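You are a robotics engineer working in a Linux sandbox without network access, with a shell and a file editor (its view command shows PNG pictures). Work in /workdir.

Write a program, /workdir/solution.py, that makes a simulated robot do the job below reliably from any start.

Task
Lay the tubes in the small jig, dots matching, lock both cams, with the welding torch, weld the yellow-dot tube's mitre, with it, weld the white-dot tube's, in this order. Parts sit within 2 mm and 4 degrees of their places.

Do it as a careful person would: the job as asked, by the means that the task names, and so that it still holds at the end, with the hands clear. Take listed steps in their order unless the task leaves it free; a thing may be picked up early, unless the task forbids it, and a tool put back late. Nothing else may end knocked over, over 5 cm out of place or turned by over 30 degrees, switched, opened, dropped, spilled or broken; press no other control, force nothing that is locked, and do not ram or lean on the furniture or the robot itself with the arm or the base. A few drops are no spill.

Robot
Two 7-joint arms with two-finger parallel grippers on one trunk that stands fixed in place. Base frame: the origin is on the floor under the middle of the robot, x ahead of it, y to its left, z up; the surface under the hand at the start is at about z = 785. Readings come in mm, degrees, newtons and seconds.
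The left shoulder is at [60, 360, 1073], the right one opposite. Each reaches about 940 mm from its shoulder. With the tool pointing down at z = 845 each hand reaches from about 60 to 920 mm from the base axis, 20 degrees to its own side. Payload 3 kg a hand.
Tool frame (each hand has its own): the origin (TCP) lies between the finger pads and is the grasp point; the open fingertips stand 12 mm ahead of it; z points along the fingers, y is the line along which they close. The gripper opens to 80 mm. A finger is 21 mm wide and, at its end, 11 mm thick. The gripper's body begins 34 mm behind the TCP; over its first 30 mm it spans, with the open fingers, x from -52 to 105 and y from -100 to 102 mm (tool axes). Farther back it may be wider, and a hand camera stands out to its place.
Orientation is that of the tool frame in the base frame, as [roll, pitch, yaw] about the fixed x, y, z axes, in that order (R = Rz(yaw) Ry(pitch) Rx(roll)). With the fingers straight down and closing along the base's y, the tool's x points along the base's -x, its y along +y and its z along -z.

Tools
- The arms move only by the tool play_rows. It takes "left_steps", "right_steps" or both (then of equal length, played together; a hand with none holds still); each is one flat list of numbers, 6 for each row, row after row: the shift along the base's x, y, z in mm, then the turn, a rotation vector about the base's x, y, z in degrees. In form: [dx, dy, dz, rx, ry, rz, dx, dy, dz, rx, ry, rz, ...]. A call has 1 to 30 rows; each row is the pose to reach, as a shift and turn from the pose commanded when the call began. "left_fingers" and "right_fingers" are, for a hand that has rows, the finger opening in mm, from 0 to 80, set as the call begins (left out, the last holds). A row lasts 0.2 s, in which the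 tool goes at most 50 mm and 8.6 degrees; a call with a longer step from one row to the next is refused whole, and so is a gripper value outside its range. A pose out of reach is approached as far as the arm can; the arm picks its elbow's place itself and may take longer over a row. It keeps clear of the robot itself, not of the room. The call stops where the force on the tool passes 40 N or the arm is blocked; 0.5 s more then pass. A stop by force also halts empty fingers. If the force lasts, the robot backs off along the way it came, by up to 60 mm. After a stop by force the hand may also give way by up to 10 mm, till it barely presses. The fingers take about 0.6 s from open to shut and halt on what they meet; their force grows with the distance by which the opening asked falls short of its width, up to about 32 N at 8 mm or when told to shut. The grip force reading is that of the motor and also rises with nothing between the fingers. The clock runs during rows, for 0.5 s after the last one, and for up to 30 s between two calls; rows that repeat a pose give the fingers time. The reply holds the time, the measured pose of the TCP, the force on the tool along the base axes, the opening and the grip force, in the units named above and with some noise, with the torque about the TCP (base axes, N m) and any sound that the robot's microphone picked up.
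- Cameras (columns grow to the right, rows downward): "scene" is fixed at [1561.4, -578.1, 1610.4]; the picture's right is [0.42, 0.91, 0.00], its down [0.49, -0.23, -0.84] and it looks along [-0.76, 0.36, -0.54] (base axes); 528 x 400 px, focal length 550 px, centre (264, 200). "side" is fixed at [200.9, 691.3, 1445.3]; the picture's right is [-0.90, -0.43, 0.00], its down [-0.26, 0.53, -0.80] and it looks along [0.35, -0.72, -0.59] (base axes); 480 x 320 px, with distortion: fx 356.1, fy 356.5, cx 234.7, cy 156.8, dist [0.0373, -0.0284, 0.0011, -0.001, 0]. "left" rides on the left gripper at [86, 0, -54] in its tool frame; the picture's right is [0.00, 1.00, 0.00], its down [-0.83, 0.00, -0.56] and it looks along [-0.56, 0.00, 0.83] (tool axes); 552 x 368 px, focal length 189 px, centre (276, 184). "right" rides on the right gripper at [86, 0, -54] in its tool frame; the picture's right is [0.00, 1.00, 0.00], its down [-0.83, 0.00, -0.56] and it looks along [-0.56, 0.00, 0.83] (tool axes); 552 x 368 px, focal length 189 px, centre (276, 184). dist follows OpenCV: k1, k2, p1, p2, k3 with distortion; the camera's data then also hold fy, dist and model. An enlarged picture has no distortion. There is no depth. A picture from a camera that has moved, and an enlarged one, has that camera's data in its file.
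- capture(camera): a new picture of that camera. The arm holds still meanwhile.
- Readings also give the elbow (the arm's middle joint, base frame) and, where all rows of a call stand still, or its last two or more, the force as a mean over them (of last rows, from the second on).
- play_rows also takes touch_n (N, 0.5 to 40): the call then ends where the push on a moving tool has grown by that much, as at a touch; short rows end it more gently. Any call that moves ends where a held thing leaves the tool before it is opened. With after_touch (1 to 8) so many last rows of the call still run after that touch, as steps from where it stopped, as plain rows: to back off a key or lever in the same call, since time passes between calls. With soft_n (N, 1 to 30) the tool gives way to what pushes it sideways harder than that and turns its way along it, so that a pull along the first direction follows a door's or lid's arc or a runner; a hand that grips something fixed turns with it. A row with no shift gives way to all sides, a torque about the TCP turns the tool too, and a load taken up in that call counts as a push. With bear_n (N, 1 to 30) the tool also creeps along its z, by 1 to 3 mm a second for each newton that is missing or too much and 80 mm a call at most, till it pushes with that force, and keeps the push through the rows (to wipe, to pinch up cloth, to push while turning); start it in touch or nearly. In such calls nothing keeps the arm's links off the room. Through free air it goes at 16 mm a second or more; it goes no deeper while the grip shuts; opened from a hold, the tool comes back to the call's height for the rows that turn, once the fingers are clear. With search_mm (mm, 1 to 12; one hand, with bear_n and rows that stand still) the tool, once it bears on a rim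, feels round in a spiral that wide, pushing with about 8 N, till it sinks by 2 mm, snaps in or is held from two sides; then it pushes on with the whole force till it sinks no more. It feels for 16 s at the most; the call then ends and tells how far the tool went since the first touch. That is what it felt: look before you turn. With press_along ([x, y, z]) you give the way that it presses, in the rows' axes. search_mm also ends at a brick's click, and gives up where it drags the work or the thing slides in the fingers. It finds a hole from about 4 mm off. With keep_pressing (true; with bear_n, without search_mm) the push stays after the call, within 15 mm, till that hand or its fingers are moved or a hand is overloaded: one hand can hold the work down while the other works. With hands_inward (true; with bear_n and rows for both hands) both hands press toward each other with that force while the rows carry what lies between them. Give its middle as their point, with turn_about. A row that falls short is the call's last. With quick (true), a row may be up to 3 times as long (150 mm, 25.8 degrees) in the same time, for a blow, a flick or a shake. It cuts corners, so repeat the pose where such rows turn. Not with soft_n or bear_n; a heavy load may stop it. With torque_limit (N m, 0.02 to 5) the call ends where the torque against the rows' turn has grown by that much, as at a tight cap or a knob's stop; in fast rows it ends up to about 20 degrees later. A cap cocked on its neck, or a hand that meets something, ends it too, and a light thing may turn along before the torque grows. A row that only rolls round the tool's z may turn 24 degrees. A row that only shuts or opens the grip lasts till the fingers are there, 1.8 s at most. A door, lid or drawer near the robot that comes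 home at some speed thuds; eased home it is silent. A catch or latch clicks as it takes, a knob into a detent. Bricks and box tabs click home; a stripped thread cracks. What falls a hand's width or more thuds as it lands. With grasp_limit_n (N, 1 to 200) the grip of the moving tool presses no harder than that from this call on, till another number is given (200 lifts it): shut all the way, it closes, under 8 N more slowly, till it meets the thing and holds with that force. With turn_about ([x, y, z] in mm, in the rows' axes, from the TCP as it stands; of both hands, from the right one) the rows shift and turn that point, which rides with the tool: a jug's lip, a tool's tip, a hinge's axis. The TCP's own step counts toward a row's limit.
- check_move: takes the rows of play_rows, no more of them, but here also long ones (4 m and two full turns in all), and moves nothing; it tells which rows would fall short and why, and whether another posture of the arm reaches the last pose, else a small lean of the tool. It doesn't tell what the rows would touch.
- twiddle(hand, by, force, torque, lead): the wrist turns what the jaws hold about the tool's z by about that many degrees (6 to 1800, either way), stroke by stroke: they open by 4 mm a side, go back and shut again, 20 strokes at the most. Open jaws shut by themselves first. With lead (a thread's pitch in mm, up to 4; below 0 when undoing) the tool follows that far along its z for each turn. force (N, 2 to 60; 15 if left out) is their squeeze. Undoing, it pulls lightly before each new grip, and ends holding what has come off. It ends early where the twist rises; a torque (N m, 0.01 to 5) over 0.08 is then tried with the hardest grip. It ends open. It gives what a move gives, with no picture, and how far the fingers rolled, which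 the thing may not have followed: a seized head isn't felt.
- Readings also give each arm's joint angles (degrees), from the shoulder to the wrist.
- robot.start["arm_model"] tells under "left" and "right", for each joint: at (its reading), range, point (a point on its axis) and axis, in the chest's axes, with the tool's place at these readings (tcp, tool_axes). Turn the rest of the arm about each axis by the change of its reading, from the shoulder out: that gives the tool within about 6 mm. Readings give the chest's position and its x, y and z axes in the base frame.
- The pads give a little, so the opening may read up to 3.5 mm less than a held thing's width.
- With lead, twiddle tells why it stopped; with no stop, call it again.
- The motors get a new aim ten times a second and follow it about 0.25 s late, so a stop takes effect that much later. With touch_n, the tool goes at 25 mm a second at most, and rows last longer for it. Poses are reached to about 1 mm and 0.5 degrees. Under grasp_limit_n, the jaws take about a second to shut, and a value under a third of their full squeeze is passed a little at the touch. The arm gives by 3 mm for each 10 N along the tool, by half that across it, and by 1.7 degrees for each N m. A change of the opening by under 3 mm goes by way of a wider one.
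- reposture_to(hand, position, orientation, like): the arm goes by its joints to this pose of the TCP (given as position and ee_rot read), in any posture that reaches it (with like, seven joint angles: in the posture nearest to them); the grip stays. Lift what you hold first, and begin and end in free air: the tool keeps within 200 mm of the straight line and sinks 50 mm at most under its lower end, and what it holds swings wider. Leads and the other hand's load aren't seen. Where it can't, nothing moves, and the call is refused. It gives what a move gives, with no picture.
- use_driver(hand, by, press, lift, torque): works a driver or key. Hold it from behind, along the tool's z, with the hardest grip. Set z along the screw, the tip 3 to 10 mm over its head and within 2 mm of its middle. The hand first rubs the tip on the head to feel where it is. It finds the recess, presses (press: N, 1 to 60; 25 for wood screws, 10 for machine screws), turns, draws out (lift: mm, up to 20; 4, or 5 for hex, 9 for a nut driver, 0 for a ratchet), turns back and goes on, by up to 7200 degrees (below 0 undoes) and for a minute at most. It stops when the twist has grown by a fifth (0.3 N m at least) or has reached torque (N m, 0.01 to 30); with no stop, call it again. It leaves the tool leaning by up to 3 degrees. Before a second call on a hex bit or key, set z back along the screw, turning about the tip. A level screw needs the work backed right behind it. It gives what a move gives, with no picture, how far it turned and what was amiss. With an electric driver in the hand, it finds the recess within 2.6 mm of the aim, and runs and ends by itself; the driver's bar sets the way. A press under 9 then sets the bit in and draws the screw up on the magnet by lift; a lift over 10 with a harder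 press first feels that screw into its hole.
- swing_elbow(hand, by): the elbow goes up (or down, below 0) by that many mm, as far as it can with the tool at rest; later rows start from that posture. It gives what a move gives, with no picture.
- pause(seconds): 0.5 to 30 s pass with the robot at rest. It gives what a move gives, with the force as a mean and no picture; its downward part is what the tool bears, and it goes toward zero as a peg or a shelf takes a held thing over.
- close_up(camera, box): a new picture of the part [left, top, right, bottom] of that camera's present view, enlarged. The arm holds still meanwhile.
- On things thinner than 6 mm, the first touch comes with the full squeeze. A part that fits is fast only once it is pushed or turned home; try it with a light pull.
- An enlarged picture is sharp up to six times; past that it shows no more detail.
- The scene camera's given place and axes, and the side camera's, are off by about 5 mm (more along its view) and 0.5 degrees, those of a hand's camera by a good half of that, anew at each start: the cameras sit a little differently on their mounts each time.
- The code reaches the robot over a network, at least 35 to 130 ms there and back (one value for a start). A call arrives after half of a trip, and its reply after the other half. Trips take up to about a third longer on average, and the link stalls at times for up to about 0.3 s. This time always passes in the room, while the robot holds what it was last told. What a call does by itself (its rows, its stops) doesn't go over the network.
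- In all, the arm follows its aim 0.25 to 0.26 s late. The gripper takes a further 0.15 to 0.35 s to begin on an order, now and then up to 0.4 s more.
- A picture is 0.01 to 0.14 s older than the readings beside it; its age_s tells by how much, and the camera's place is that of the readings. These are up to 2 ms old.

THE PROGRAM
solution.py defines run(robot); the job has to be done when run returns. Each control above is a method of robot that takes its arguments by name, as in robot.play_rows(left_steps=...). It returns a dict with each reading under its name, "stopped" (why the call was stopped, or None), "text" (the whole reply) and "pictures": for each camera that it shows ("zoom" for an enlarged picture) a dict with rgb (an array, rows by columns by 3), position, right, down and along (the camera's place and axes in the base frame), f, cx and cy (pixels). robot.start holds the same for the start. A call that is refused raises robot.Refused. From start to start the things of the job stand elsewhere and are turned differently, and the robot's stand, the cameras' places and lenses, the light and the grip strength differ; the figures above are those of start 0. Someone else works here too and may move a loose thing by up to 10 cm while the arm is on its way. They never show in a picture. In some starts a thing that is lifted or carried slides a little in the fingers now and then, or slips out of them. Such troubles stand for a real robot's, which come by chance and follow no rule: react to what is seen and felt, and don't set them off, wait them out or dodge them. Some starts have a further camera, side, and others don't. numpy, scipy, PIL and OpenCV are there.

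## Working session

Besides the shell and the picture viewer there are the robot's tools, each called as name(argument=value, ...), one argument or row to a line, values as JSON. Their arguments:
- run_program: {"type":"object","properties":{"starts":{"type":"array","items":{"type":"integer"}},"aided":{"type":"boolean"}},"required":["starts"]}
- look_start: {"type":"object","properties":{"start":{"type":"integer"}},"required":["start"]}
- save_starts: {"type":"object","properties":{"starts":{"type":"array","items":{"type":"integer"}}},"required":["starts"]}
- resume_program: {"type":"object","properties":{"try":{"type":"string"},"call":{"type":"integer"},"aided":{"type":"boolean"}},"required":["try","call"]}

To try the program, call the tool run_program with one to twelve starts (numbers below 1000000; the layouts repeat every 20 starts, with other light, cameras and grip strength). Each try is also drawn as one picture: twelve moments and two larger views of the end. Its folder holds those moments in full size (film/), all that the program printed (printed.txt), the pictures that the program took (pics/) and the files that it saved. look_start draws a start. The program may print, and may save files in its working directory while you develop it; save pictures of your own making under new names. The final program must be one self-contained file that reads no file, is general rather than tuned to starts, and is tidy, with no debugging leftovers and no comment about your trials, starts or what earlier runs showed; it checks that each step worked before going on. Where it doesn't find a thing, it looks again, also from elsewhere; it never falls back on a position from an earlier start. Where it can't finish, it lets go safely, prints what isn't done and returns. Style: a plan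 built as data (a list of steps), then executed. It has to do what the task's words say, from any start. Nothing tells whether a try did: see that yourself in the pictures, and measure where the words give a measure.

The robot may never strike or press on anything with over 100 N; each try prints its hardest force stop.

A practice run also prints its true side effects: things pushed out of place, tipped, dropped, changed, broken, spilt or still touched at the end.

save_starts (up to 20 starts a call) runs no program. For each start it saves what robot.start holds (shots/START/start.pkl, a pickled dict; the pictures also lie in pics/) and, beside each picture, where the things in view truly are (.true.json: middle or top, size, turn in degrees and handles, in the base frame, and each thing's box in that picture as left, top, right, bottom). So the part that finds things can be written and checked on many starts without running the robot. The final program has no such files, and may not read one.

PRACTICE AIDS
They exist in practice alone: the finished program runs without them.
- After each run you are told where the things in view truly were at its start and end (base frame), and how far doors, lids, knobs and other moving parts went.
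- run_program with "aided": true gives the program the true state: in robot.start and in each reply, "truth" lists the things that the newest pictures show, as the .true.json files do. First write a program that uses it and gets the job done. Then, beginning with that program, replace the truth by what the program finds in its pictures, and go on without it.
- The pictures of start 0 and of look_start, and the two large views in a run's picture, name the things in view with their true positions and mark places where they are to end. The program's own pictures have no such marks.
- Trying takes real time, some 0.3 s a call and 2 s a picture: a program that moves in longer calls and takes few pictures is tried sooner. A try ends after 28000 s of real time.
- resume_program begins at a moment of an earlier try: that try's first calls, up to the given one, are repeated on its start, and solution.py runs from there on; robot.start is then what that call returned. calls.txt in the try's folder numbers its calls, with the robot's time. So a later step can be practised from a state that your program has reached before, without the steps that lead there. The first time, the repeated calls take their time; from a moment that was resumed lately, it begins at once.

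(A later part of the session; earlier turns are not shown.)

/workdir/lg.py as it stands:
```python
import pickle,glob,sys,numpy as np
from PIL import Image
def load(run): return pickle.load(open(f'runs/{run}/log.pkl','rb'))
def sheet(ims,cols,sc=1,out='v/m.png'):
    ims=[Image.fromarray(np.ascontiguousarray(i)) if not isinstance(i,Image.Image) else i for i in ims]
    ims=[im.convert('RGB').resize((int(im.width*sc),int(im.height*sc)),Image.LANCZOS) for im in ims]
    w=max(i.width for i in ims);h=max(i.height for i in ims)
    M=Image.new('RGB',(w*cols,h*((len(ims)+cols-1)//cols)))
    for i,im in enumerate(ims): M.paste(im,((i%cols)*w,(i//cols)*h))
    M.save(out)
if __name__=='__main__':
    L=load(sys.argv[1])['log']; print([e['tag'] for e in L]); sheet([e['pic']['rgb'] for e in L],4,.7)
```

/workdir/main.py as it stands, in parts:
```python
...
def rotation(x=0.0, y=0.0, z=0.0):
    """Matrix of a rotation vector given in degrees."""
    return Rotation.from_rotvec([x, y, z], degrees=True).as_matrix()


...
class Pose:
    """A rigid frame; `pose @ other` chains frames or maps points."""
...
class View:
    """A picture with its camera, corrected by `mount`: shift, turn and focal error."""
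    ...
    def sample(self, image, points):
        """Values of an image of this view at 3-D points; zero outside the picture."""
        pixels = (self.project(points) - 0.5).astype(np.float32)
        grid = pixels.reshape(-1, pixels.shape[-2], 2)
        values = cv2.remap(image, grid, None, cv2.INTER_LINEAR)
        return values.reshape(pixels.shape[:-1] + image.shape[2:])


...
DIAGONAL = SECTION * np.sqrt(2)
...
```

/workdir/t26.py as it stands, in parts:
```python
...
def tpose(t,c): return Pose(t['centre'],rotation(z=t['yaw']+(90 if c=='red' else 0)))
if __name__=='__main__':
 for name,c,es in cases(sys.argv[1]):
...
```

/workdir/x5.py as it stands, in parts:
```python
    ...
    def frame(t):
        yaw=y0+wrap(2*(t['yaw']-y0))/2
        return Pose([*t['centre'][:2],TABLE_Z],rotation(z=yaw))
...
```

View /workdir/v/m.png

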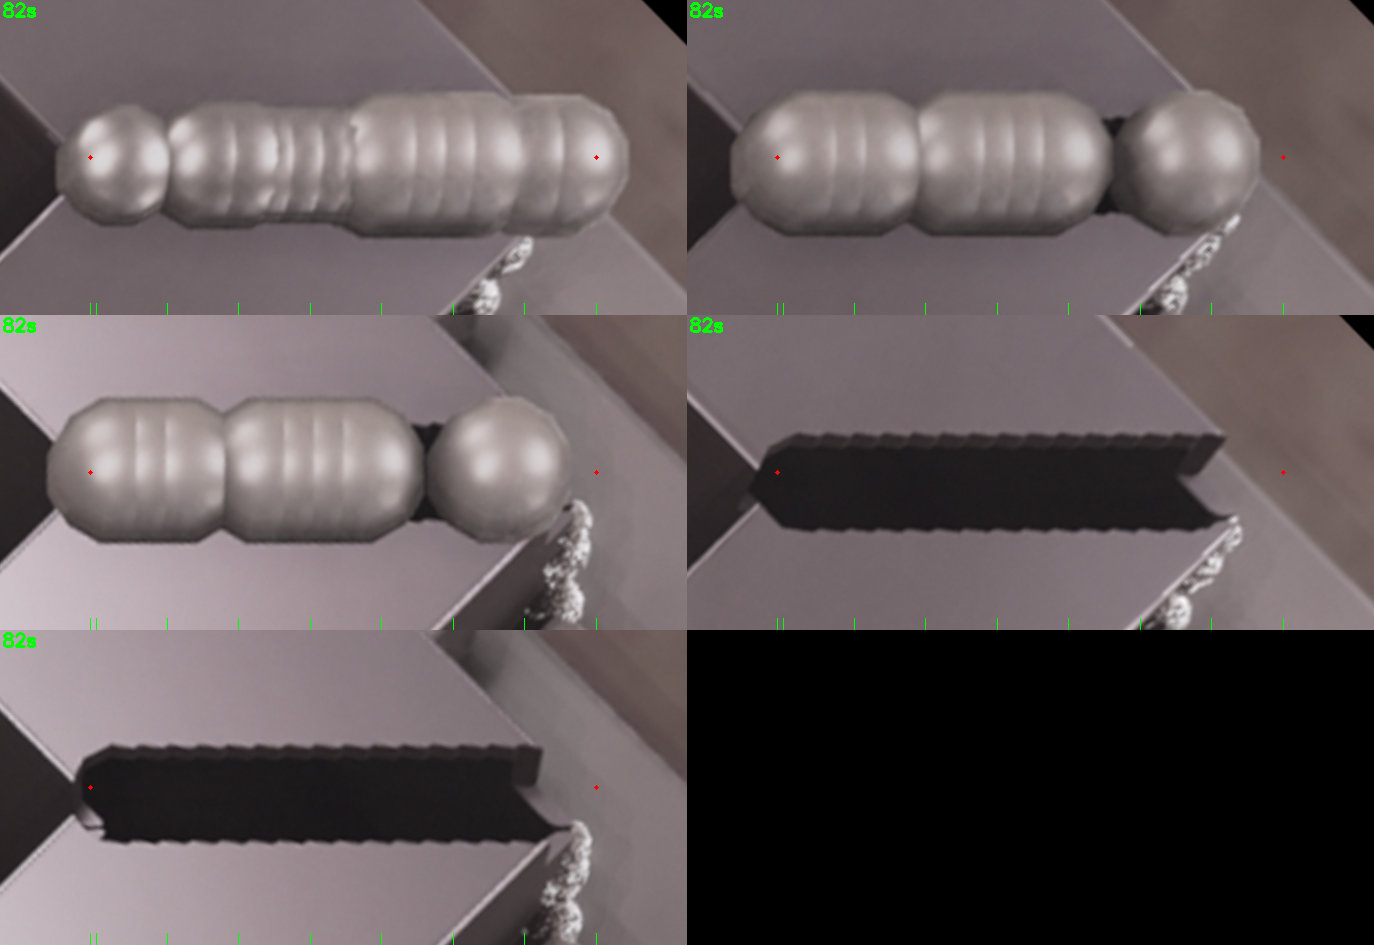

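```bash
cd /workdir && cat x7.py src/f_jig.py beads.py t34.py t35.py; cat runs/035*/printed.txt | tail -20
```

```text
def dev(job):
    for st in ([(11.5,15.5),(32.5,35.0)],[(1.0,34.3)],[(1.0,34.3)]):
        for _ in range(4):
            if job.hover(YELLOW) and job.measure_tip() and job.weld_stretches(YELLOW,st): break
        job.bare_stretches(YELLOW)


# ---------------------------------------------------------------- cams, cable and beads

class Cam:
    """A cam lever; its angle is 0 when open and 90 when locked."""

    def __init__(self, colour, side):
        self.colour, self.side = colour, side

    def knob(self, angle):
        """Pose of the knob's middle in the jig's frame."""
        lever = Pose([67.5 * self.side, 147.5, 34.5], rotation(z=-angle * self.side))
        return lever @ Pose([-45.0 * self.side, 0, 0])


YELLOW_CAM, WHITE_CAM = Cam('yellow', -1), Cam('white', 1)


def cam_angle(view, jig, cam):
    """The lever's angle and how clearly its knob shows there."""
    angles, image = np.arange(-10.0, 105.0), tint(view.rgb, cam.colour)
    spokes = np.array([rotation(z=angle)[0] for angle in range(0, 360, 15)])
    tops = np.array([(jig @ cam.knob(angle)).p + [0, 0, 9.5] for angle in angles])[:, None]
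    edges = Edges(view, 1.5)
    rim = edges.strengths(tops + 9 * spokes, np.cross(spokes, [0, 0, 1.0]) + 0 * tops).mean(1)
    paint = view.sample(image, tops + 6 * spokes).mean(1)
    clearness = rim * paint / max(paint.max(), 1.0)
    return angles[clearness.argmax()], clearness.max()


def cable_across(view, jig):
    """From 0 to 1: how clearly a long dark band of the cable's width lies over the jig's plate."""
    shade = cv2.GaussianBlur(np.log(view.rgb.astype(np.float32).mean(2) + 10), (0, 0), 0.7)
    clearest = 0.0
    for yaw in range(0, 180, 5):
        grid = jig @ Pose([0, 85, 30], rotation(z=yaw)) @ plane_grid([0, 0, 0], 190, 190, 1.5)
        patch = cv2.blur(view.sample(shade, grid), (1, 7))
        rise = np.roll(patch, -1, 1) - np.roll(patch, 1, 1)
        sides = [cv2.dilate(np.roll(sign * rise, -5 * sign, 1), np.ones((1, 3))) for sign in (1, -1)]
        uneven = cv2.dilate(np.abs(np.roll(patch, -2, 0) - np.roll(patch, 2, 0)), np.ones((1, 5)))
        band = cv2.blur(np.clip((np.minimum(*sides) - 2 * uneven) / 0.15, 0, 1), (1, 50))
        local = jig.inverse @ grid
        on_plate = (np.abs(local[..., 0]) < 90) & (np.abs(local[..., 1] - 70) < 100)
        clearest = max(clearest, band[on_plate].max())
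    return clearest


def bead_shows(view, seam):
    """For points a millimetre apart along a seam: whether both flanks of a full bead run beside each."""
    ahead = unit(seam[-1] - seam[0])
    aside = np.outer([-1, 1], np.arange(3.3, 5.6, 0.25))[..., None] * np.cross([0, 0, 1.0], ahead)
    points = seam[:, None, None] + aside
    flanks = Edges(view, 1.5).strengths(points, ahead + 0 * points).max(2)
    return cv2.morphologyEx(flanks, cv2.MORPH_CLOSE, np.ones((3, 1))).min(1) > 0.3
import sys
from dev import *
ims=[]; k=float(sys.argv[2]) if len(sys.argv)>2 else .09
for name,D in runs(sys.argv[1]):
    for e in D['log']:
        if 'bare_str' in e['tag']:
            v=View(e['pic'],e['mount']); J=Pose(*e['jig']); sx=-1 if 'yellow' in e['tag'] else 1
            g=J@Pose([67.5*sx,0,25.5],rotation(z=90 if sx<0 else 180)@rotation(z=45))@plane_grid([0,0,0],11,24,k)
            im=v.sample(v.rgb,g).copy(); h,w=im.shape[:2]
            for a in np.r_[np.arange(0,36,5),35.36]:
                x=int(w/2+(17.68-a)/k); cv2.line(im,(x,h-12),(x,h),(0,255,0),1)
            for a in (0,35.36): cv2.circle(im,(int(w/2+(17.68-a)/k),h//2),2,(255,0,0),-1)
            cv2.putText(im,name+e['tag'][5],(2,16),0,.6,(0,255,0),2); ims.append(im)
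sheet(ims,int(1650/ims[0].shape[1]),1)
from dev import *
import sys,os
# cache all bead views
C=pickle.load(open('beads.pkl','rb')) if os.path.exists('beads.pkl') else {}
for r in sorted(glob.glob('runs/'+sys.argv[1])):
    if not os.path.exists(r+'/log.pkl'): continue
    D=pickle.load(open(r+'/log.pkl','rb'))
    for e in D['log']:
        if 'bare_str' in e['tag']: C['%s/%s%s%d'%(r[6:8],r.split('start')[1],e['tag'][5],e['n'])]={k:e[k] for k in('pic','mount','jig','tag')}
    del D
pickle.dump(C,open('beads.pkl','wb')); print(len(C),*C)
from dev import *
import sys,re
C=pickle.load(open('beads.pkl','rb')); k=float(sys.argv[2]); ims=[]
for key,e in C.items():
    if not re.search(sys.argv[1],key): continue
    v=View(e['pic'],e['mount']); J=Pose(*e['jig']); sx=-1 if 'yellow' in e['tag'] else 1
    g=J@Pose([67.5*sx,0,25.5],rotation(z=90 if sx<0 else 180)@rotation(z=45))@plane_grid([0,0,0],7.5,22,k)
    im=v.sample(v.rgb,g).astype(np.float32); lo,hi=np.percentile(im,[1,99.5]); im=np.clip((im-lo)/(hi-lo)*255,0,255).astype(np.uint8); h,w=im.shape[:2]
    for a in np.r_[np.arange(0,36,5),35.36]:
        x=int(w/2+(17.68-a)/k); cv2.line(im,(x,h-8),(x,h),(0,255,0),1)
    cv2.putText(im,key,(2,14),0,.5,(0,255,0),2); ims.append(im)
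sheet(ims,int(1650/ims[0].shape[1]),1)
```

```bash
cd /workdir && cat src/a_core.py src/c_shapes.py | head -200; cat dev.py hook.py
```

```text
from itertools import product

import cv2
import numpy as np
from scipy.optimize import least_squares
from scipy.spatial.transform import Rotation


# ---------------------------------------------------------------- geometry

def rotation(x=0.0, y=0.0, z=0.0):
    """Matrix of a rotation vector given in degrees."""
    return Rotation.from_rotvec([x, y, z], degrees=True).as_matrix()


def rotation_vector(matrix):
    return Rotation.from_matrix(matrix).as_rotvec(degrees=True)


def norm(vector):
    return float(np.linalg.norm(vector))


def unit(vectors):
    vectors = np.asarray(vectors, float)
    return vectors / np.maximum(np.linalg.norm(vectors, axis=-1, keepdims=True), 1e-9)


def wrap(angle):
    return (angle + 180.0) % 360.0 - 180.0


def bearing(vector):
    return float(np.degrees(np.arctan2(vector[1], vector[0])))


class Pose:
    """A rigid frame; `pose @ other` chains frames or maps points."""

    def __init__(self, p=(0.0, 0.0, 0.0), R=None):
        self.p = np.array(p, float)
        self.R = np.eye(3) if R is None else R

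    def __matmul__(self, other):
        if isinstance(other, Pose):
            return Pose(self.p + self.R @ other.p, self.R @ other.R)
        return np.asarray(other, float) @ self.R.T + self.p

    @property
    def inverse(self):
        return Pose(-self.R.T @ self.p, self.R.T)

    @property
    def yaw(self):
        return bearing(self.R[:, 0])

    def shifted(self, vector):
        return Pose(self.p + vector, self.R)

    def raised(self, dz):
        return self.shifted([0.0, 0.0, dz])

    def at_height(self, z):
        return self.raised(z - self.p[2])

    def gap_to(self, other):
        """Distance in mm and angle in degrees to another pose."""
        return norm(other.p - self.p), norm(rotation_vector(other.R @ self.R.T))


DOWN = np.diag([-1.0, 1.0, -1.0])
CAMERA_PITCH = 34.2
CAMERA_IN_TOOL = Pose([86.0, 0.0, -54.4], rotation(y=-CAMERA_PITCH) @ rotation(z=90))


# ---------------------------------------------------------------- pictures

class View:
    """A picture with its camera, corrected by `mount`: shift, turn and focal error."""

    def __init__(self, picture, mount, stated=None):
        self.picture = picture
        self.rgb = picture['rgb']
        stated = stated or Pose(picture['position'], np.c_[picture['right'], picture['down'], picture['along']])
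        self.pose = stated @ Pose(mount[:3], rotation(*mount[3:6]))
        self.f = picture['f'] * (1.0 + mount[6] / 100.0)
        self.centre = np.array([picture['cx'], picture['cy']])

    def project(self, points):
        local = (np.asarray(points, float) - self.pose.p) @ self.pose.R
        return local[..., :2] / np.maximum(local[..., 2:], 1e-3) * self.f + self.centre

    def rays(self, pixels):
        flat = (np.asarray(pixels, float) - self.centre) / self.f
        return unit(np.concatenate([flat, np.ones_like(flat[..., :1])], -1) @ self.pose.R.T)

    def sample(self, image, points):
        """Values of an image of this view at 3-D points; zero outside the picture."""
        pixels = (self.project(points) - 0.5).astype(np.float32)
        grid = pixels.reshape(-1, pixels.shape[-2], 2)
        values = cv2.remap(image, grid, None, cv2.INTER_LINEAR)
        return values.reshape(pixels.shape[:-1] + image.shape[2:])


# ---------------------------------------------------------------- shapes and their outlines

SECTION = 25.0
DIAGONAL = SECTION * np.sqrt(2)
WALL = 1.5


class Tube:
    """The edges of a square tube along x with a dot on top, from its outline in plan, listed anticlockwise."""

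    def __init__(self, corners):
        corners = np.c_[corners, np.zeros(len(corners))]
        spans = np.roll(corners, -1, 0) - corners
        up = np.array([0.0, 0.0, 1.0])
        sides = unit(np.cross(spans, up))
        edges = []
        for i, (corner, span, side) in enumerate(zip(corners, spans, sides)):
            top = corner + SECTION / 2 * up
            edges += [(top, span, side, up), (top - SECTION * up, span, side, -up),
                      (top, -SECTION * up, side, sides[i - 1])]
            if span[1]:
                across, down = np.array([span, -SECTION * up]) * (1 - 2 * WALL / SECTION)
                first = corner + (span - across - down) / 2
                edges += [(first, across, side, side), (first + down, across, side, side),
                          (first, down, side, side), (first + across, down, side, side)]
        rows = []
        for start, span, face, other in edges:
            count = int(min(norm(span) / 2.5, 24))
            rows += [(start + span * (k + 1) / (count + 1), unit(span), face, other) for k in range(count)]
        for angle in range(0, 360, 15):
            spoke, tangent, _ = rotation(z=angle).T
            rows.append((DOT_RADIUS * spoke + (SECTION / 2 + PAINT) * up, tangent, up, up))
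        self.points, self.tangents, self.faces, self.others = np.moveaxis(np.array(rows), 1, 0)

    def outline(self, eye):
        """Points and directions of the edges that show from `eye`."""
        sight = unit(eye - self.points)
        shown = np.maximum((sight * self.faces).sum(1), (sight * self.others).sum(1)) > 0.05
        return self.points[shown], self.tangents[shown]


class Edges:
    """The edges in a view, for telling how well a shape at some pose lies on them."""

    def __init__(self, view, blur):
        self.view = view
        shade = cv2.GaussianBlur(np.log(view.rgb.astype(np.float32) + 25), (0, 0), blur)
        gx, gy = (cv2.Sobel(shade, -1, *order, scale=blur / 8) for order in ((1, 0), (0, 1)))
        self.tensor = np.dstack([(gx * gx).mean(2), (gx * gy).mean(2), (gy * gy).mean(2)])

    def strengths(self, points, tangents):
        """From 0 to 1: how clear an edge runs through each point in the given direction."""
        tx, ty = np.moveaxis(unit(self.view.project(points + tangents) - self.view.project(points)), -1, 0)
        xx, xy, yy = np.moveaxis(self.view.sample(self.tensor, points), -1, 0)
        along = xx * tx * tx + 2 * xy * tx * ty + yy * ty * ty
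        across = np.sqrt(np.maximum(xx + yy - 5 * along, 0))
        return across / (across + 0.04)


def matches(edges, shape, pose, moves):
    """How well the shape lies on the edges after each move (shift and turn in its own frame)."""
    turns = pose.R @ Rotation.from_rotvec(moves[:, 3:], degrees=True).as_matrix()
    turns, places = turns.transpose(0, 2, 1), (pose @ moves[:, :3])[:, None]
    total = 0.0
    for one in edges:
        points, tangents = shape.outline(pose.inverse @ one.view.pose.p)
        total = total + one.strengths(points @ turns + places, tangents @ turns).mean(1)
    return total / len(edges)


def match(edges, shape, pose):
    return float(matches(edges, shape, pose, np.zeros((1, 6)))[0])


def fit(edges, shape, pose, spread, about=(0.0, 0.0, 0.0), rounds=10, count=160):
    """The best pose near `pose`, and its match, by a narrowing random search.

    `spread` gives the likely shifts and turns in the shape's frame; the turns go round `about`."""
    rng = np.random.default_rng(0)
    root, about = np.diag(np.array(spread, float)), np.array(about)
    for _ in range(rounds):
        tries = rng.normal(size=(count, len(root))) @ root * (np.arange(count) > 0)[:, None]
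        moves = tries.copy()
        moves[:, :3] += about - Rotation.from_rotvec(tries[:, 3:], degrees=True).apply(about)
        top = np.argsort(-matches(edges, shape, pose, moves))[:count // 10]
        pose = pose @ Pose(moves[top[0], :3], rotation(*moves[top[0], 3:]))
        root = np.linalg.qr(np.vstack([0.35 * root, 0.8 * (tries[top] - tries[top[0]]) / np.sqrt(len(top))]))[1]
    return pose, match(edges, shape, pose)
import glob,pickle,time,numpy as np
from lg import sheet
exec(''.join(open(f).read() for f in sorted(glob.glob('/workdir/src/[a-f]_*.py'))))
np.set_printoptions(precision=2,suppress=True,linewidth=200)
def runs(pat): return [(r.split('start')[-1],pickle.load(open(r+'/log.pkl','rb'))) for r in sorted(glob.glob('runs/'+pat))]
def pics(D,pre): return [e for e in D['log'] if e['tag'].startswith(pre)]
def tr(e): return {t['name']:t for t in e['truth'] or []}
def torch_true(T):
    import lib1
    G,R=lib1.torch_truth(T); return Pose(G,R@rotation(z=1.2)@np.diag([1,1,-1.]))
def draw(view,shape,pose,k=1,col=(0,255,0),im=None):
    im=cv2.resize(view.rgb,None,fx=k,fy=k,interpolation=cv2.INTER_CUBIC) if im is None else im
    p,t=shape.outline(pose.inverse@view.pose.p)
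    for u in view.project(pose@p)*k:
        if abs(u).max()<5000: cv2.circle(im,(int(u[0]),int(u[1])),0 if k<2 else 1,col,-1)
    return im
def diff(P,Q): D=Q.inverse@P; return np.r_[D.p,rotation_vector(D.R)]


# ======== development hooks ========
import pickle as _pk, sys as _sys, functools as _ft, time as _time
np.set_printoptions(precision=2,suppress=True,linewidth=200)
_STATES=[]; _LOG=[]; _ST={'stack':[]}
def _w(*a):
    with open('log.txt','a') as f: f.write(' '*len(_ST['stack'])+' '.join(_fmt(x) for x in a)+'\n')
def _fmt(x):
    if isinstance(x,Pose): return '<%s %s>'%(np.round(x.p,1),np.round(Rotation.from_matrix(x.R).as_euler('xyz',degrees=True),1))
    if isinstance(x,(tuple,list)): return '('+' '.join(_fmt(y) for y in x)+')'
    if isinstance(x,(float,np.floating)): return '%.2f'%x
    if isinstance(x,Part): return x.colour
    if isinstance(x,Cam): return x.colour+'cam'
    if isinstance(x,(View,Job,dict)): return '.'
    return str(x)
class _Spy:
    def __init__(s,r): s.r=r; s.start=dict(r.start); s.Refused=r.Refused; s.n=0; s.last=r.start
    def __getattr__(s,k):
        def f(**a):
            s.n+=1
            _STATES.append((s.n-1,_freeze(_ST['job'])))
            try: r=getattr(s.r,k)(**a)
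            except s.r.Refused as e: _w('REFUSED',k,str(e)); raise
            if k in('capture','close_up'):
                P=r['pictures'][a['camera'] if k=='capture' else 'zoom']; job=_ST['job']
                _LOG.append(dict(tag='/'.join(_ST['stack']),n=s.n,hand=a['camera'],pic=P,truth=r.get('truth'),mount=getattr(job,a['camera']).mount,jig=job.jig and (job.jig.p,job.jig.R),
                    left=(job.left.pose.p,job.left.pose.R),right=(job.right.pose.p,job.right.pose.R),held=job.torch_in_hand and (job.torch_in_hand.p,job.torch_in_hand.R)))
                _ST['T']={t['name']:t for t in r.get('truth') or []}
                _w('#%d pic %d'%(s.n,len(_LOG)-1),a['camera'])
                if _ST['stack'][-1:] and _ST['stack'][-1].startswith('survey'): _ST.setdefault('TT',{}).update(_ST['T'])
            else:
                s.last=r
                ex=[l for l in r['text'].split('\n') if not any(l.startswith(q) for q in('clock','left_','right_','chest','left joints','right joints','stops so'))]
                if k!='pause' or ex:
                    hs=[h for h in('left','right') if h+'_steps' in a or a.get('hand')==h]
                    _w('#%d'%s.n,r['clock'],k[:4],*[(h[0],len(a.get(h+'_steps',[]))//6,r[h+'_position'],'F',r[h+'_wrist_force'],'T',np.array(r[h+'_ft_torque'])@Rotation.from_euler('xyz',r[h+'_ee_rot'],degrees=True).as_matrix(),'gap',r[h+'_finger_gap'],'q',[int(x) for x in r[h+'_joint angles']]) for h in hs],'!!' if ex else '',*ex)
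            return r
        return f
def _trace(f,name):
    @_ft.wraps(f)
    def g(*a,**k):
        lab=name+''.join(':'+x.colour for x in a if isinstance(x,(Part,Cam)))
        _w('>',lab); _ST['stack'].append(lab)
        try: r=f(*a,**k)
        finally: _ST['stack'].pop()
        ex=_ST['job'].torch_in_hand if 'track' in name or 'tip' in name else None
        _w('<',lab,r,*(['tip in hand',ex@WIRE_TIP,ex] if ex else [])); return r
    return g
_SKIP={'welding_turn','guide_torch','tip','holds_part','holds_torch','torch_at','seam_point','trigger_pose','lifting_path','park','twist','room','other_parts'}
_orig={}
for _k,_v in list(vars(Job).items()):
    if callable(_v) and not _k.startswith('_') and _k not in _SKIP: _orig[_v]=_trace(_v,_k); setattr(Job,_k,_orig[_v])
PLAN=[(t,_orig.get(f,f),*a) for t,f,*a in PLAN]
def _show(name):
    f=globals()[name]
    def g(*a,**k):
        r=f(*a,**k); _w('  =',name,r)
        if name in('search_fallen','search_part'):
            t=_ST.get('TT',{}).get({'red':'mitred bar'}.get(a[1].colour,a[1].name))
            if t and r: _w('   true',a[1].colour,'err',r.p-t['centre'],'tilt %.0f/%.0f'%(np.degrees(np.arccos(min(r.R[2,2],1))),t['tilt']),'q',match([Edges(v,1.2) for v in a[0]],a[1].shape,r))
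            elif t and name=='search_fallen': _w('   true MISSED',t['centre'],t['tilt'])
        return r
    globals()[name]=g
for _k in('search_jig','calibrate','cable_across','search_part','search_fallen','sight_part','search_torch','cam_angle'): _show(_k)
_init=Job.__init__
def _init2(s,robot): _ST['job']=s; _init(s,robot)
Job.__init__=_init2
_run=run
def run(robot):
    t=_time.time()
    try: _run(_Spy(robot))
    finally: _pk.dump(dict(log=_LOG,states=_STATES),open('log.pkl','wb')); _w('real s',_time.time()-t)
def _thaw(v):
    if isinstance(v,tuple) and len(v)==2 and getattr(v[1],'shape',0)==(3,3): return Pose(*v)
    if isinstance(v,set): return {p for p in PARTS if p.colour in v}
    if isinstance(v,dict): return {{p.colour:p for p in (BAR,YELLOW,WHITE)}.get(k,k):_thaw(x) for k,x in v.items()}
    return v
def _fr(v):
    if isinstance(v,Pose): return (v.p,v.R)
    if isinstance(v,set): return {k.colour for k in v}
    if isinstance(v,dict): return {getattr(k,'colour',k):_fr(x) for k,x in v.items()}
    return v
def _freeze(job):
    st={k:_fr(v) for k,v in vars(job).items() if k not in('rig','left','right') and not callable(v)}
    st['mounts']={h:getattr(job,h).mount for h in('left','right')}; return st
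```

```bash
cd /workdir && cat src/g_arms.py; sed -n 316,340p src/h_job.py; python3 t34.py '035_*'
```

```text
# ---------------------------------------------------------------- the arms

class Setback(Exception):
    """A step could not be done."""


MAX_ROWS = 30
CLEAR_Z = TABLE_Z + 120.0
WRIST = np.array([0.0, 0.0, -207.0])


def viewpoint(target, distance, yaw, slant, above):
    """Tool pose whose camera sees `target` `slant` degrees off the vertical and `above` its own axis."""
    R = rotation(z=yaw) @ rotation(y=CAMERA_PITCH - slant - above) @ DOWN
    sight = rotation(z=yaw) @ rotation(y=-slant) @ [0.0, 0.0, -1.0]
    return Pose(target - distance * sight - R @ CAMERA_IN_TOOL.p, R)


class Rig:
    """The robot and its latest readings."""

    def __init__(self, robot):
        self.robot, self.readings = robot, robot.start
        self.left, self.right = Hand(self, 'left'), Hand(self, 'right')

    def play(self, paths, **options):
        """Run one call along {hand: poses}; False if it was stopped."""
        for hand, poses in paths.items():
            now = hand.pose
            rows = [np.r_[pose.p - now.p, rotation_vector(pose.R @ now.R.T)] for pose in poses]
            options[hand.side + '_steps'] = np.concatenate(rows).tolist()
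        self.readings = self.robot.play_rows(**options)
        return not self.readings['stopped']


class Hand:
    """One arm with its gripper and camera."""

    def __init__(self, rig, side):
        self.rig, self.side, self.sign = rig, side, 1 if side == 'left' else -1
        self.shoulder = np.array(rig.readings['chest position']) + [60.0, 360.0 * self.sign, 0.0]
        self.mount = np.zeros(7)

    def reading(self, name):
        return self.rig.readings[f'{self.side}_{name}']

    @property
    def pose(self):
        turn = Rotation.from_euler('xyz', self.reading('ee_rot'), degrees=True)
        return Pose(self.reading('position'), turn.as_matrix())

    @property
    def gap(self):
        return self.reading('finger_gap')

    def azimuth(self, point):
        return bearing(point - self.shoulder)

    def wrist_roll(self, pose):
        """About what the last joint reads at a pose, within the turn that it can make."""
        return wrap(self.sign * (bearing(pose.R[:, 1]) - 90 - self.azimuth(pose.p)) + 45) - 45

    def wrist_strain(self, pose):
        """How far, in degrees, the last joint is from the middle of its range at a pose."""
        return abs(self.wrist_roll(pose) + 45)

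    def spare_reach(self, pose):
        """How far, in mm, the arm is from being stretched at a pose."""
        wrist = pose @ WRIST - self.shoulder
        along = wrist @ pose.R[:, 2]
        return 719.0 - np.hypot(along, norm(wrist - along * pose.R[:, 2]) - 88.0)

    def route(self, goals, speed, turn):
        """Rows through the goals, easing into each, the way round that the wrist allows."""
        start, rows = self.pose, []
        joint = self.reading('joint angles')[6]
        roll = joint + wrap(self.wrist_roll(start) - joint)
        for goal in goals:
            spin = wrap(bearing(goal.R[:, 1]) - bearing(start.R[:, 1]))
            roll += self.sign * (spin - self.azimuth(goal.p) + self.azimuth(start.p))
            if abs(spin) > 30:
                unwind = 360 * round((self.wrist_roll(goal) - roll) / 360)
                roll, spin = roll + unwind, spin + self.sign * unwind
            tilt = rotation_vector(rotation(z=-spin) @ goal.R @ start.R.T)
            count = int(1.5 * max(norm(goal.p - start.p) / speed, (abs(spin) + norm(tilt)) / turn)) + 1
            for t in np.arange(1, count + 1) / count:
                s = t * t * (3 - 2 * t)
                rows.append(Pose(start.p + s * (goal.p - start.p),
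                                 rotation(z=s * spin) @ rotation(*(s * tilt)) @ start.R))
            start = goal
        return rows

    def follow(self, rows, fingers=None, **options):
        """Play any number of rows; False if they were stopped or the arm fell well short."""
        if fingers is not None:
            options[self.side + '_fingers'] = fingers
        calls = -(-len(rows) // MAX_ROWS)
        size = -(-len(rows) // calls)
        for first in range(0, len(rows), size):
            chunk = rows[first:first + size]
            distance, angle = self.pose.gap_to(chunk[0])
            if distance > 49 or angle > 8.5:
                chunk = (self.route(chunk[:1], 45, 8) + chunk[1:])[:MAX_ROWS]
            if not self.rig.play({self: chunk}, **options) or not self.is_at(chunk[-1], 15, 8):
                return False
        return True

    def is_at(self, pose, distance, angle):
        return all(np.less(self.pose.gap_to(pose), (distance, angle)))

    def move(self, *goals, speed=45.0, turn=8.0, exact=False, **options):
        """Go through the goals in straight lines; False if the hand didn't get there."""
        arrived = self.follow(self.route(goals, speed, turn) + [goals[-1]], **options)
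        for _ in range(2 if exact else 0):
            if arrived and not self.is_at(goals[-1], 0.4, 0.2):
                arrived = self.follow([goals[-1]] * 2, **options)
        return arrived

    def feel_toward(self, goal, force, step=3.0):
        """Go slowly toward a pose till something is touched; returns the distance left."""
        start = self.pose
        count = int(norm(goal.p - start.p) / step) + 1
        self.follow([Pose(start.p + (goal.p - start.p) * (k + 1) / count, goal.R) for k in range(count)],
                    touch_n=force)
        return norm(goal.p - self.pose.p)

    def set_fingers(self, opening):
        self.follow([self.pose] * 4, fingers=opening)

    def travel(self, goal, **options):
        """Take the empty hand to a pose, passing over what stands on the table."""
        start = self.pose
        stops = [pose.at_height(CLEAR_Z) for pose in (start, goal) if pose.p[2] < CLEAR_Z - 5]
        arrived = self.move(*stops, goal, **options)
        if self.rig.readings['stopped']:
            raise Setback(f'the {self.side} arm met something on its way')
        return arrived

    def reposture(self, goal, wrist):
        """Reach a pose by way of the joints, elbow on top and the last three near `wrist`; False if refused."""
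        like = [-self.sign * self.azimuth(goal @ WRIST), 20, 0, 110, *wrist]
        try:
            self.rig.readings = self.rig.robot.reposture_to(
                hand=self.side, position=goal.p.tolist(), like=like,
                orientation=Rotation.from_matrix(goal.R).as_euler('xyz', degrees=True).tolist())
        except self.rig.robot.Refused:
            return False
        return True

    def straighten(self, goal):
        """Reach a pose high up, fingers down, in the arm's plain posture; False if refused."""
        self.move(self.pose.at_height(max(self.pose.p[2], goal.p[2])))
        return self.reposture(goal, [0, 55, self.wrist_roll(goal)])

    def untwist(self):
        """Bring the arm back to its plain posture if the shoulder or the forearm has wound up."""
        _, _, shoulder, _, forearm, _, _ = self.reading('joint angles')
        if abs(shoulder) > 60 or abs(forearm) > 100:
            self.straighten(self.pose.at_height(max(self.pose.p[2], CLEAR_Z + 100)))

    def picture(self, around=None, radius=0.0):
        """A view from rest: the whole picture, or enlarged to a ball round a point."""
        self.rig.readings = self.rig.robot.pause(seconds=0.5)
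        if around is None:
            return View(self.rig.robot.capture(camera=self.side)['pictures'][self.side], self.mount)
        ball = (self.pose @ CAMERA_IN_TOOL).inverse @ (around + radius * np.vstack([np.eye(3), -np.eye(3)]))
        pixels = np.clip(ball[:, :2] / np.maximum(ball[:, 2:], 1) * 189.3 + [276, 184], 0, [552, 368])
        if np.ptp(pixels, axis=0).min() < 20:
            return self.picture()
        box = np.r_[pixels.min(0), pixels.max(0)].astype(int).tolist()
        return View(self.rig.robot.close_up(camera=self.side, box=box)['pictures']['zoom'], self.mount)

    def look(self, target, distance, yaw, slant, radius=None, above=15.0):
        """Go to a viewpoint, drawn in if it is out of reach, and take a picture."""
        goal = viewpoint(target, distance, yaw, slant, above)
        while self.spare_reach(goal) < 20:
            goal = goal.shifted(10 * unit(self.shoulder - goal.p))
        self.travel(goal)
        return self.picture(target, radius) if radius else self.picture()
        def grip(angle):
            return self.jig @ cam.knob(angle) @ Pose([0, 0, 3.5], rotation(z=90 - 90 * cam.side) @ DOWN)

        def seen_angle():
            return cam_angle(hand.picture(), self.jig, cam)[0]

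        hand.untwist()
        hand.travel(grip(0).at_height(CLEAR_Z), fingers=30)
        for _ in range(3):
            angle = max(seen_angle(), 0.0)
            if angle > 84:
                return
            hand.move(grip(angle).raised(25), exact=True)
            if hand.feel_toward(grip(angle), 8, step=5) < 3:
                hand.set_fingers(0)
                if 14 < hand.gap < 21:
                    hand.follow([grip(a) for a in np.linspace(angle, 91.5, 29)] + [grip(91.5)])
                hand.set_fingers(30)
            hand.move(hand.pose.at_height(CLEAR_Z), speed=25)
        if seen_angle() <= 84:
            raise Setback(f'the {cam.colour} cam did not lock')

    def check_parts(self):
        strays = self.stray_parts()
        if strays:
33 26/14y271 26/14w305 26/3y278 26/3w315 27/41y198 27/41w264 27/49y194 27/49w257 34/80y171 34/80w207 34/81y203 34/81w239 34/82y178 34/82w220 34/83y228 34/83y231 34/83y270 34/83w328 34/84y303 34/84w336 34/85y277 34/85w313 34/87y212 34/87w273 34/90y185 34/90y188 34/90y233 34/90w272 35/82s223 35/82s262 35/82s265 35/82s298 35/82s301
```

```bash
cd /workdir && cat > t36.py <<'EOF'
from dev import *
import sys,re
C=pickle.load(open('beads.pkl','rb')); ims=[]
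def seam_frame(J,sx): return J@Pose([80*sx,-12.5,25.5],rotation(z=45 if sx<0 else 135))
STEP=0.2
def outline(view,frame):
    along,aside=np.arange(-1,DIAGONAL+1,STEP),np.arange(-8,8.01,STEP)
    grid=np.stack(np.broadcast_arrays(along[:,None],aside,0),-1)
    shade=cv2.GaussianBlur(np.log(view.sample(view.rgb.astype(np.float32),frame@grid)+25),(0,0),1.0)
    gx,gy=(cv2.Sobel(shade,-1,*o,scale=1/8) for o in((1,0),(0,1)))
    g=np.sqrt((gx**2+0.5*gy**2).mean(2)); g=g/(g+0.02)
    mid=len(aside)//2; out=[]
    for half in(g[:,mid::-1],g[:,mid:]):
        half=half.copy(); r=np.arange(half.shape[1])*STEP
        half[:,(r<1.5)|(r>6.2)]=-1
        half=half+0.03*r
        k=np.arange(half.shape[1]); cost=0.06*np.abs(k[:,None]-k)**1.5
        tot=half[0]; back=[]
        for row in half[1:]:
            m=tot[None]-cost; back.append(m.argmax(1)); tot=row+m.max(1)
        p=[tot.argmax()]
        for b in back[::-1]: p.append(b[p[-1]])
        out.append(np.array(p[::-1])*STEP)
    return along,out,g
if __name__=='__main__':
  for key,e in C.items():
    if not re.search(sys.argv[1],key): continue
    v=View(e['pic'],e['mount']); J=Pose(*e['jig']); sx=-1 if 'yellow' in e['tag'] else 1
    F=seam_frame(J,sx); al,(a,b),g=outline(v,F); k=0.08
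    S,A=np.arange(-5,41,k),np.arange(-7.5,7.5,k)
    im=v.sample(v.rgb,F@np.stack(np.broadcast_arrays(S[None],A[:,None],0),-1)).astype(np.float32); lo,hi=np.percentile(im,[1,99.5]); im=np.clip((im-lo)/(hi-lo)*255,0,255).astype(np.uint8)
    for s,x,y in list(zip(al,a,b))[::2]:
        for q in(-x,y): cv2.circle(im,(int((s+5)/k),int((q+7.5)/k)),1,(255,0,0),-1)
    w=(a+b)/2; cells=(np.arange(18)+.5)*DIAGONAL/18
    r=[np.hypot(al-c,w).min() for c in cells]
    print('%-10s'%key,*['%.1f'%x for x in r])
    cv2.putText(im,key,(2,14),0,.5,(0,255,0),2); ims.append(im)
  sheet(ims,3,1)
EOF
python3 t36.py '^2|^34'
```

```text
26/14y271  2.0 3.1 4.1 4.1 4.3 4.2 4.0 3.9 4.4 4.2 3.9 3.2 3.5 4.0 4.0 3.9 4.3 4.1
26/14w305  3.8 4.1 4.3 4.1 4.0 4.0 3.8 3.7 4.0 4.0 4.1 4.1 4.1 4.0 4.3 4.8 4.8 4.2
26/3y278   2.6 4.1 4.6 4.1 3.7 3.6 4.0 4.2 4.4 4.2 4.2 4.0 4.2 4.5 4.1 4.1 4.4 3.6
26/3w315   4.0 3.6 3.3 3.2 3.2 3.3 3.3 3.3 3.3 3.3 3.4 3.8 4.1 4.1 4.3 4.9 4.3 3.4
27/41y198  3.0 3.8 4.4 3.9 3.5 3.5 2.8 2.5 3.3 4.0 4.1 4.1 4.1 4.2 4.1 3.9 3.9 3.3
27/41w264  3.0 3.5 3.4 3.6 4.2 4.6 4.6 4.5 4.2 4.2 3.9 4.0 3.8 3.9 4.0 4.4 4.2 3.4
27/49y194  3.6 4.6 5.0 4.6 4.4 4.1 4.0 4.1 4.0 4.0 4.3 4.2 4.4 4.5 4.5 4.8 4.1 3.1
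27/49w257  1.9 2.9 3.6 3.8 4.4 4.2 4.2 4.2 4.2 4.0 4.0 4.0 3.9 3.8 4.1 4.8 4.9 4.1
34/80y171  3.8 4.9 4.6 4.3 4.3 4.4 4.3 4.3 4.0 3.9 3.9 4.1 4.3 4.3 4.3 4.5 3.6 2.2
34/80w207  3.6 4.0 4.3 4.2 4.1 4.0 4.0 4.0 4.0 4.1 4.1 4.1 4.1 4.1 4.1 4.4 3.7 2.4
34/81y203  3.7 4.3 4.3 4.6 4.5 4.4 4.5 4.4 4.1 4.0 3.9 4.2 4.0 3.9 4.2 4.8 4.8 3.9
34/81w239  3.7 3.6 3.3 3.3 4.0 4.1 3.9 4.0 4.0 4.1 4.3 4.3 4.3 4.4 4.9 4.3 3.2 2.0
34/82y178  4.4 5.1 4.8 4.6 4.4 3.9 3.1 2.8 3.5 4.4 4.3 4.1 4.2 4.4 4.4 4.1 3.0 1.9
34/82w220  3.8 4.0 4.4 4.2 4.0 4.1 4.3 4.5 4.4 4.3 4.2 4.0 4.1 4.2 4.2 4.1 3.0 1.8
34/83y228  4.7 5.2 5.4 4.5 3.9 3.7 3.5 3.6 3.5 3.8 3.7 3.7 3.9 3.9 3.6 2.8 2.1 2.0
34/83y231  4.6 5.3 5.3 4.4 3.7 3.7 3.6 3.5 3.4 3.7 3.8 3.5 3.8 3.9 3.4 2.9 2.9 3.7
34/83y270  4.6 5.3 5.4 4.5 4.3 4.4 4.3 4.3 4.2 4.7 5.2 5.1 5.2 5.3 5.2 4.5 4.1 3.1
34/83w328  3.7 3.8 3.4 3.1 3.4 3.4 3.4 3.4 3.4 3.3 3.2 3.2 3.2 3.6 4.4 4.8 4.4 3.5
34/84y303  3.7 4.7 4.7 4.3 4.3 4.2 4.2 4.1 4.0 4.1 4.3 4.3 4.3 4.2 4.1 4.5 4.8 4.1
34/84w336  3.5 3.2 2.9 3.1 3.6 3.9 4.1 4.1 4.2 4.2 4.1 4.2 4.1 4.3 4.3 4.6 4.2 3.3
34/85y277  3.9 4.9 4.0 3.6 3.5 3.4 3.4 3.3 3.8 4.0 4.2 4.2 4.1 4.2 4.3 3.8 2.8 1.8
34/85w313  3.6 3.5 3.1 3.2 3.3 3.8 4.1 4.1 4.0 3.8 3.8 4.1 4.5 4.6 4.9 4.0 2.8 1.8
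34/87y212  3.5 4.4 4.8 4.5 4.2 4.3 4.4 4.3 4.3 4.2 4.1 4.1 4.1 4.2 4.3 4.5 4.1 3.1
34/87w273  3.7 3.5 3.3 3.3 3.5 4.0 4.2 4.4 4.1 4.1 4.1 4.1 4.1 4.0 4.0 4.0 3.3 2.0
34/90y185  2.1 2.7 3.1 3.6 3.7 3.0 2.8 3.5 4.4 4.1 4.0 4.1 4.3 3.9 4.1 4.1 3.0 1.8
34/90y188  1.8 2.8 3.4 3.8 3.7 3.0 2.8 3.3 3.7 4.0 3.8 3.8 4.0 3.8 4.0 3.8 3.0 1.8
34/90y233  3.8 4.7 5.2 5.2 4.8 4.6 4.0 4.2 4.3 4.1 4.1 4.1 4.3 3.9 4.0 4.1 3.0 1.8
34/90w272  3.1 3.5 3.3 3.3 3.9 4.1 4.3 4.3 4.1 3.8 3.9 4.1 4.1 4.2 4.1 4.2 4.6 3.9
```

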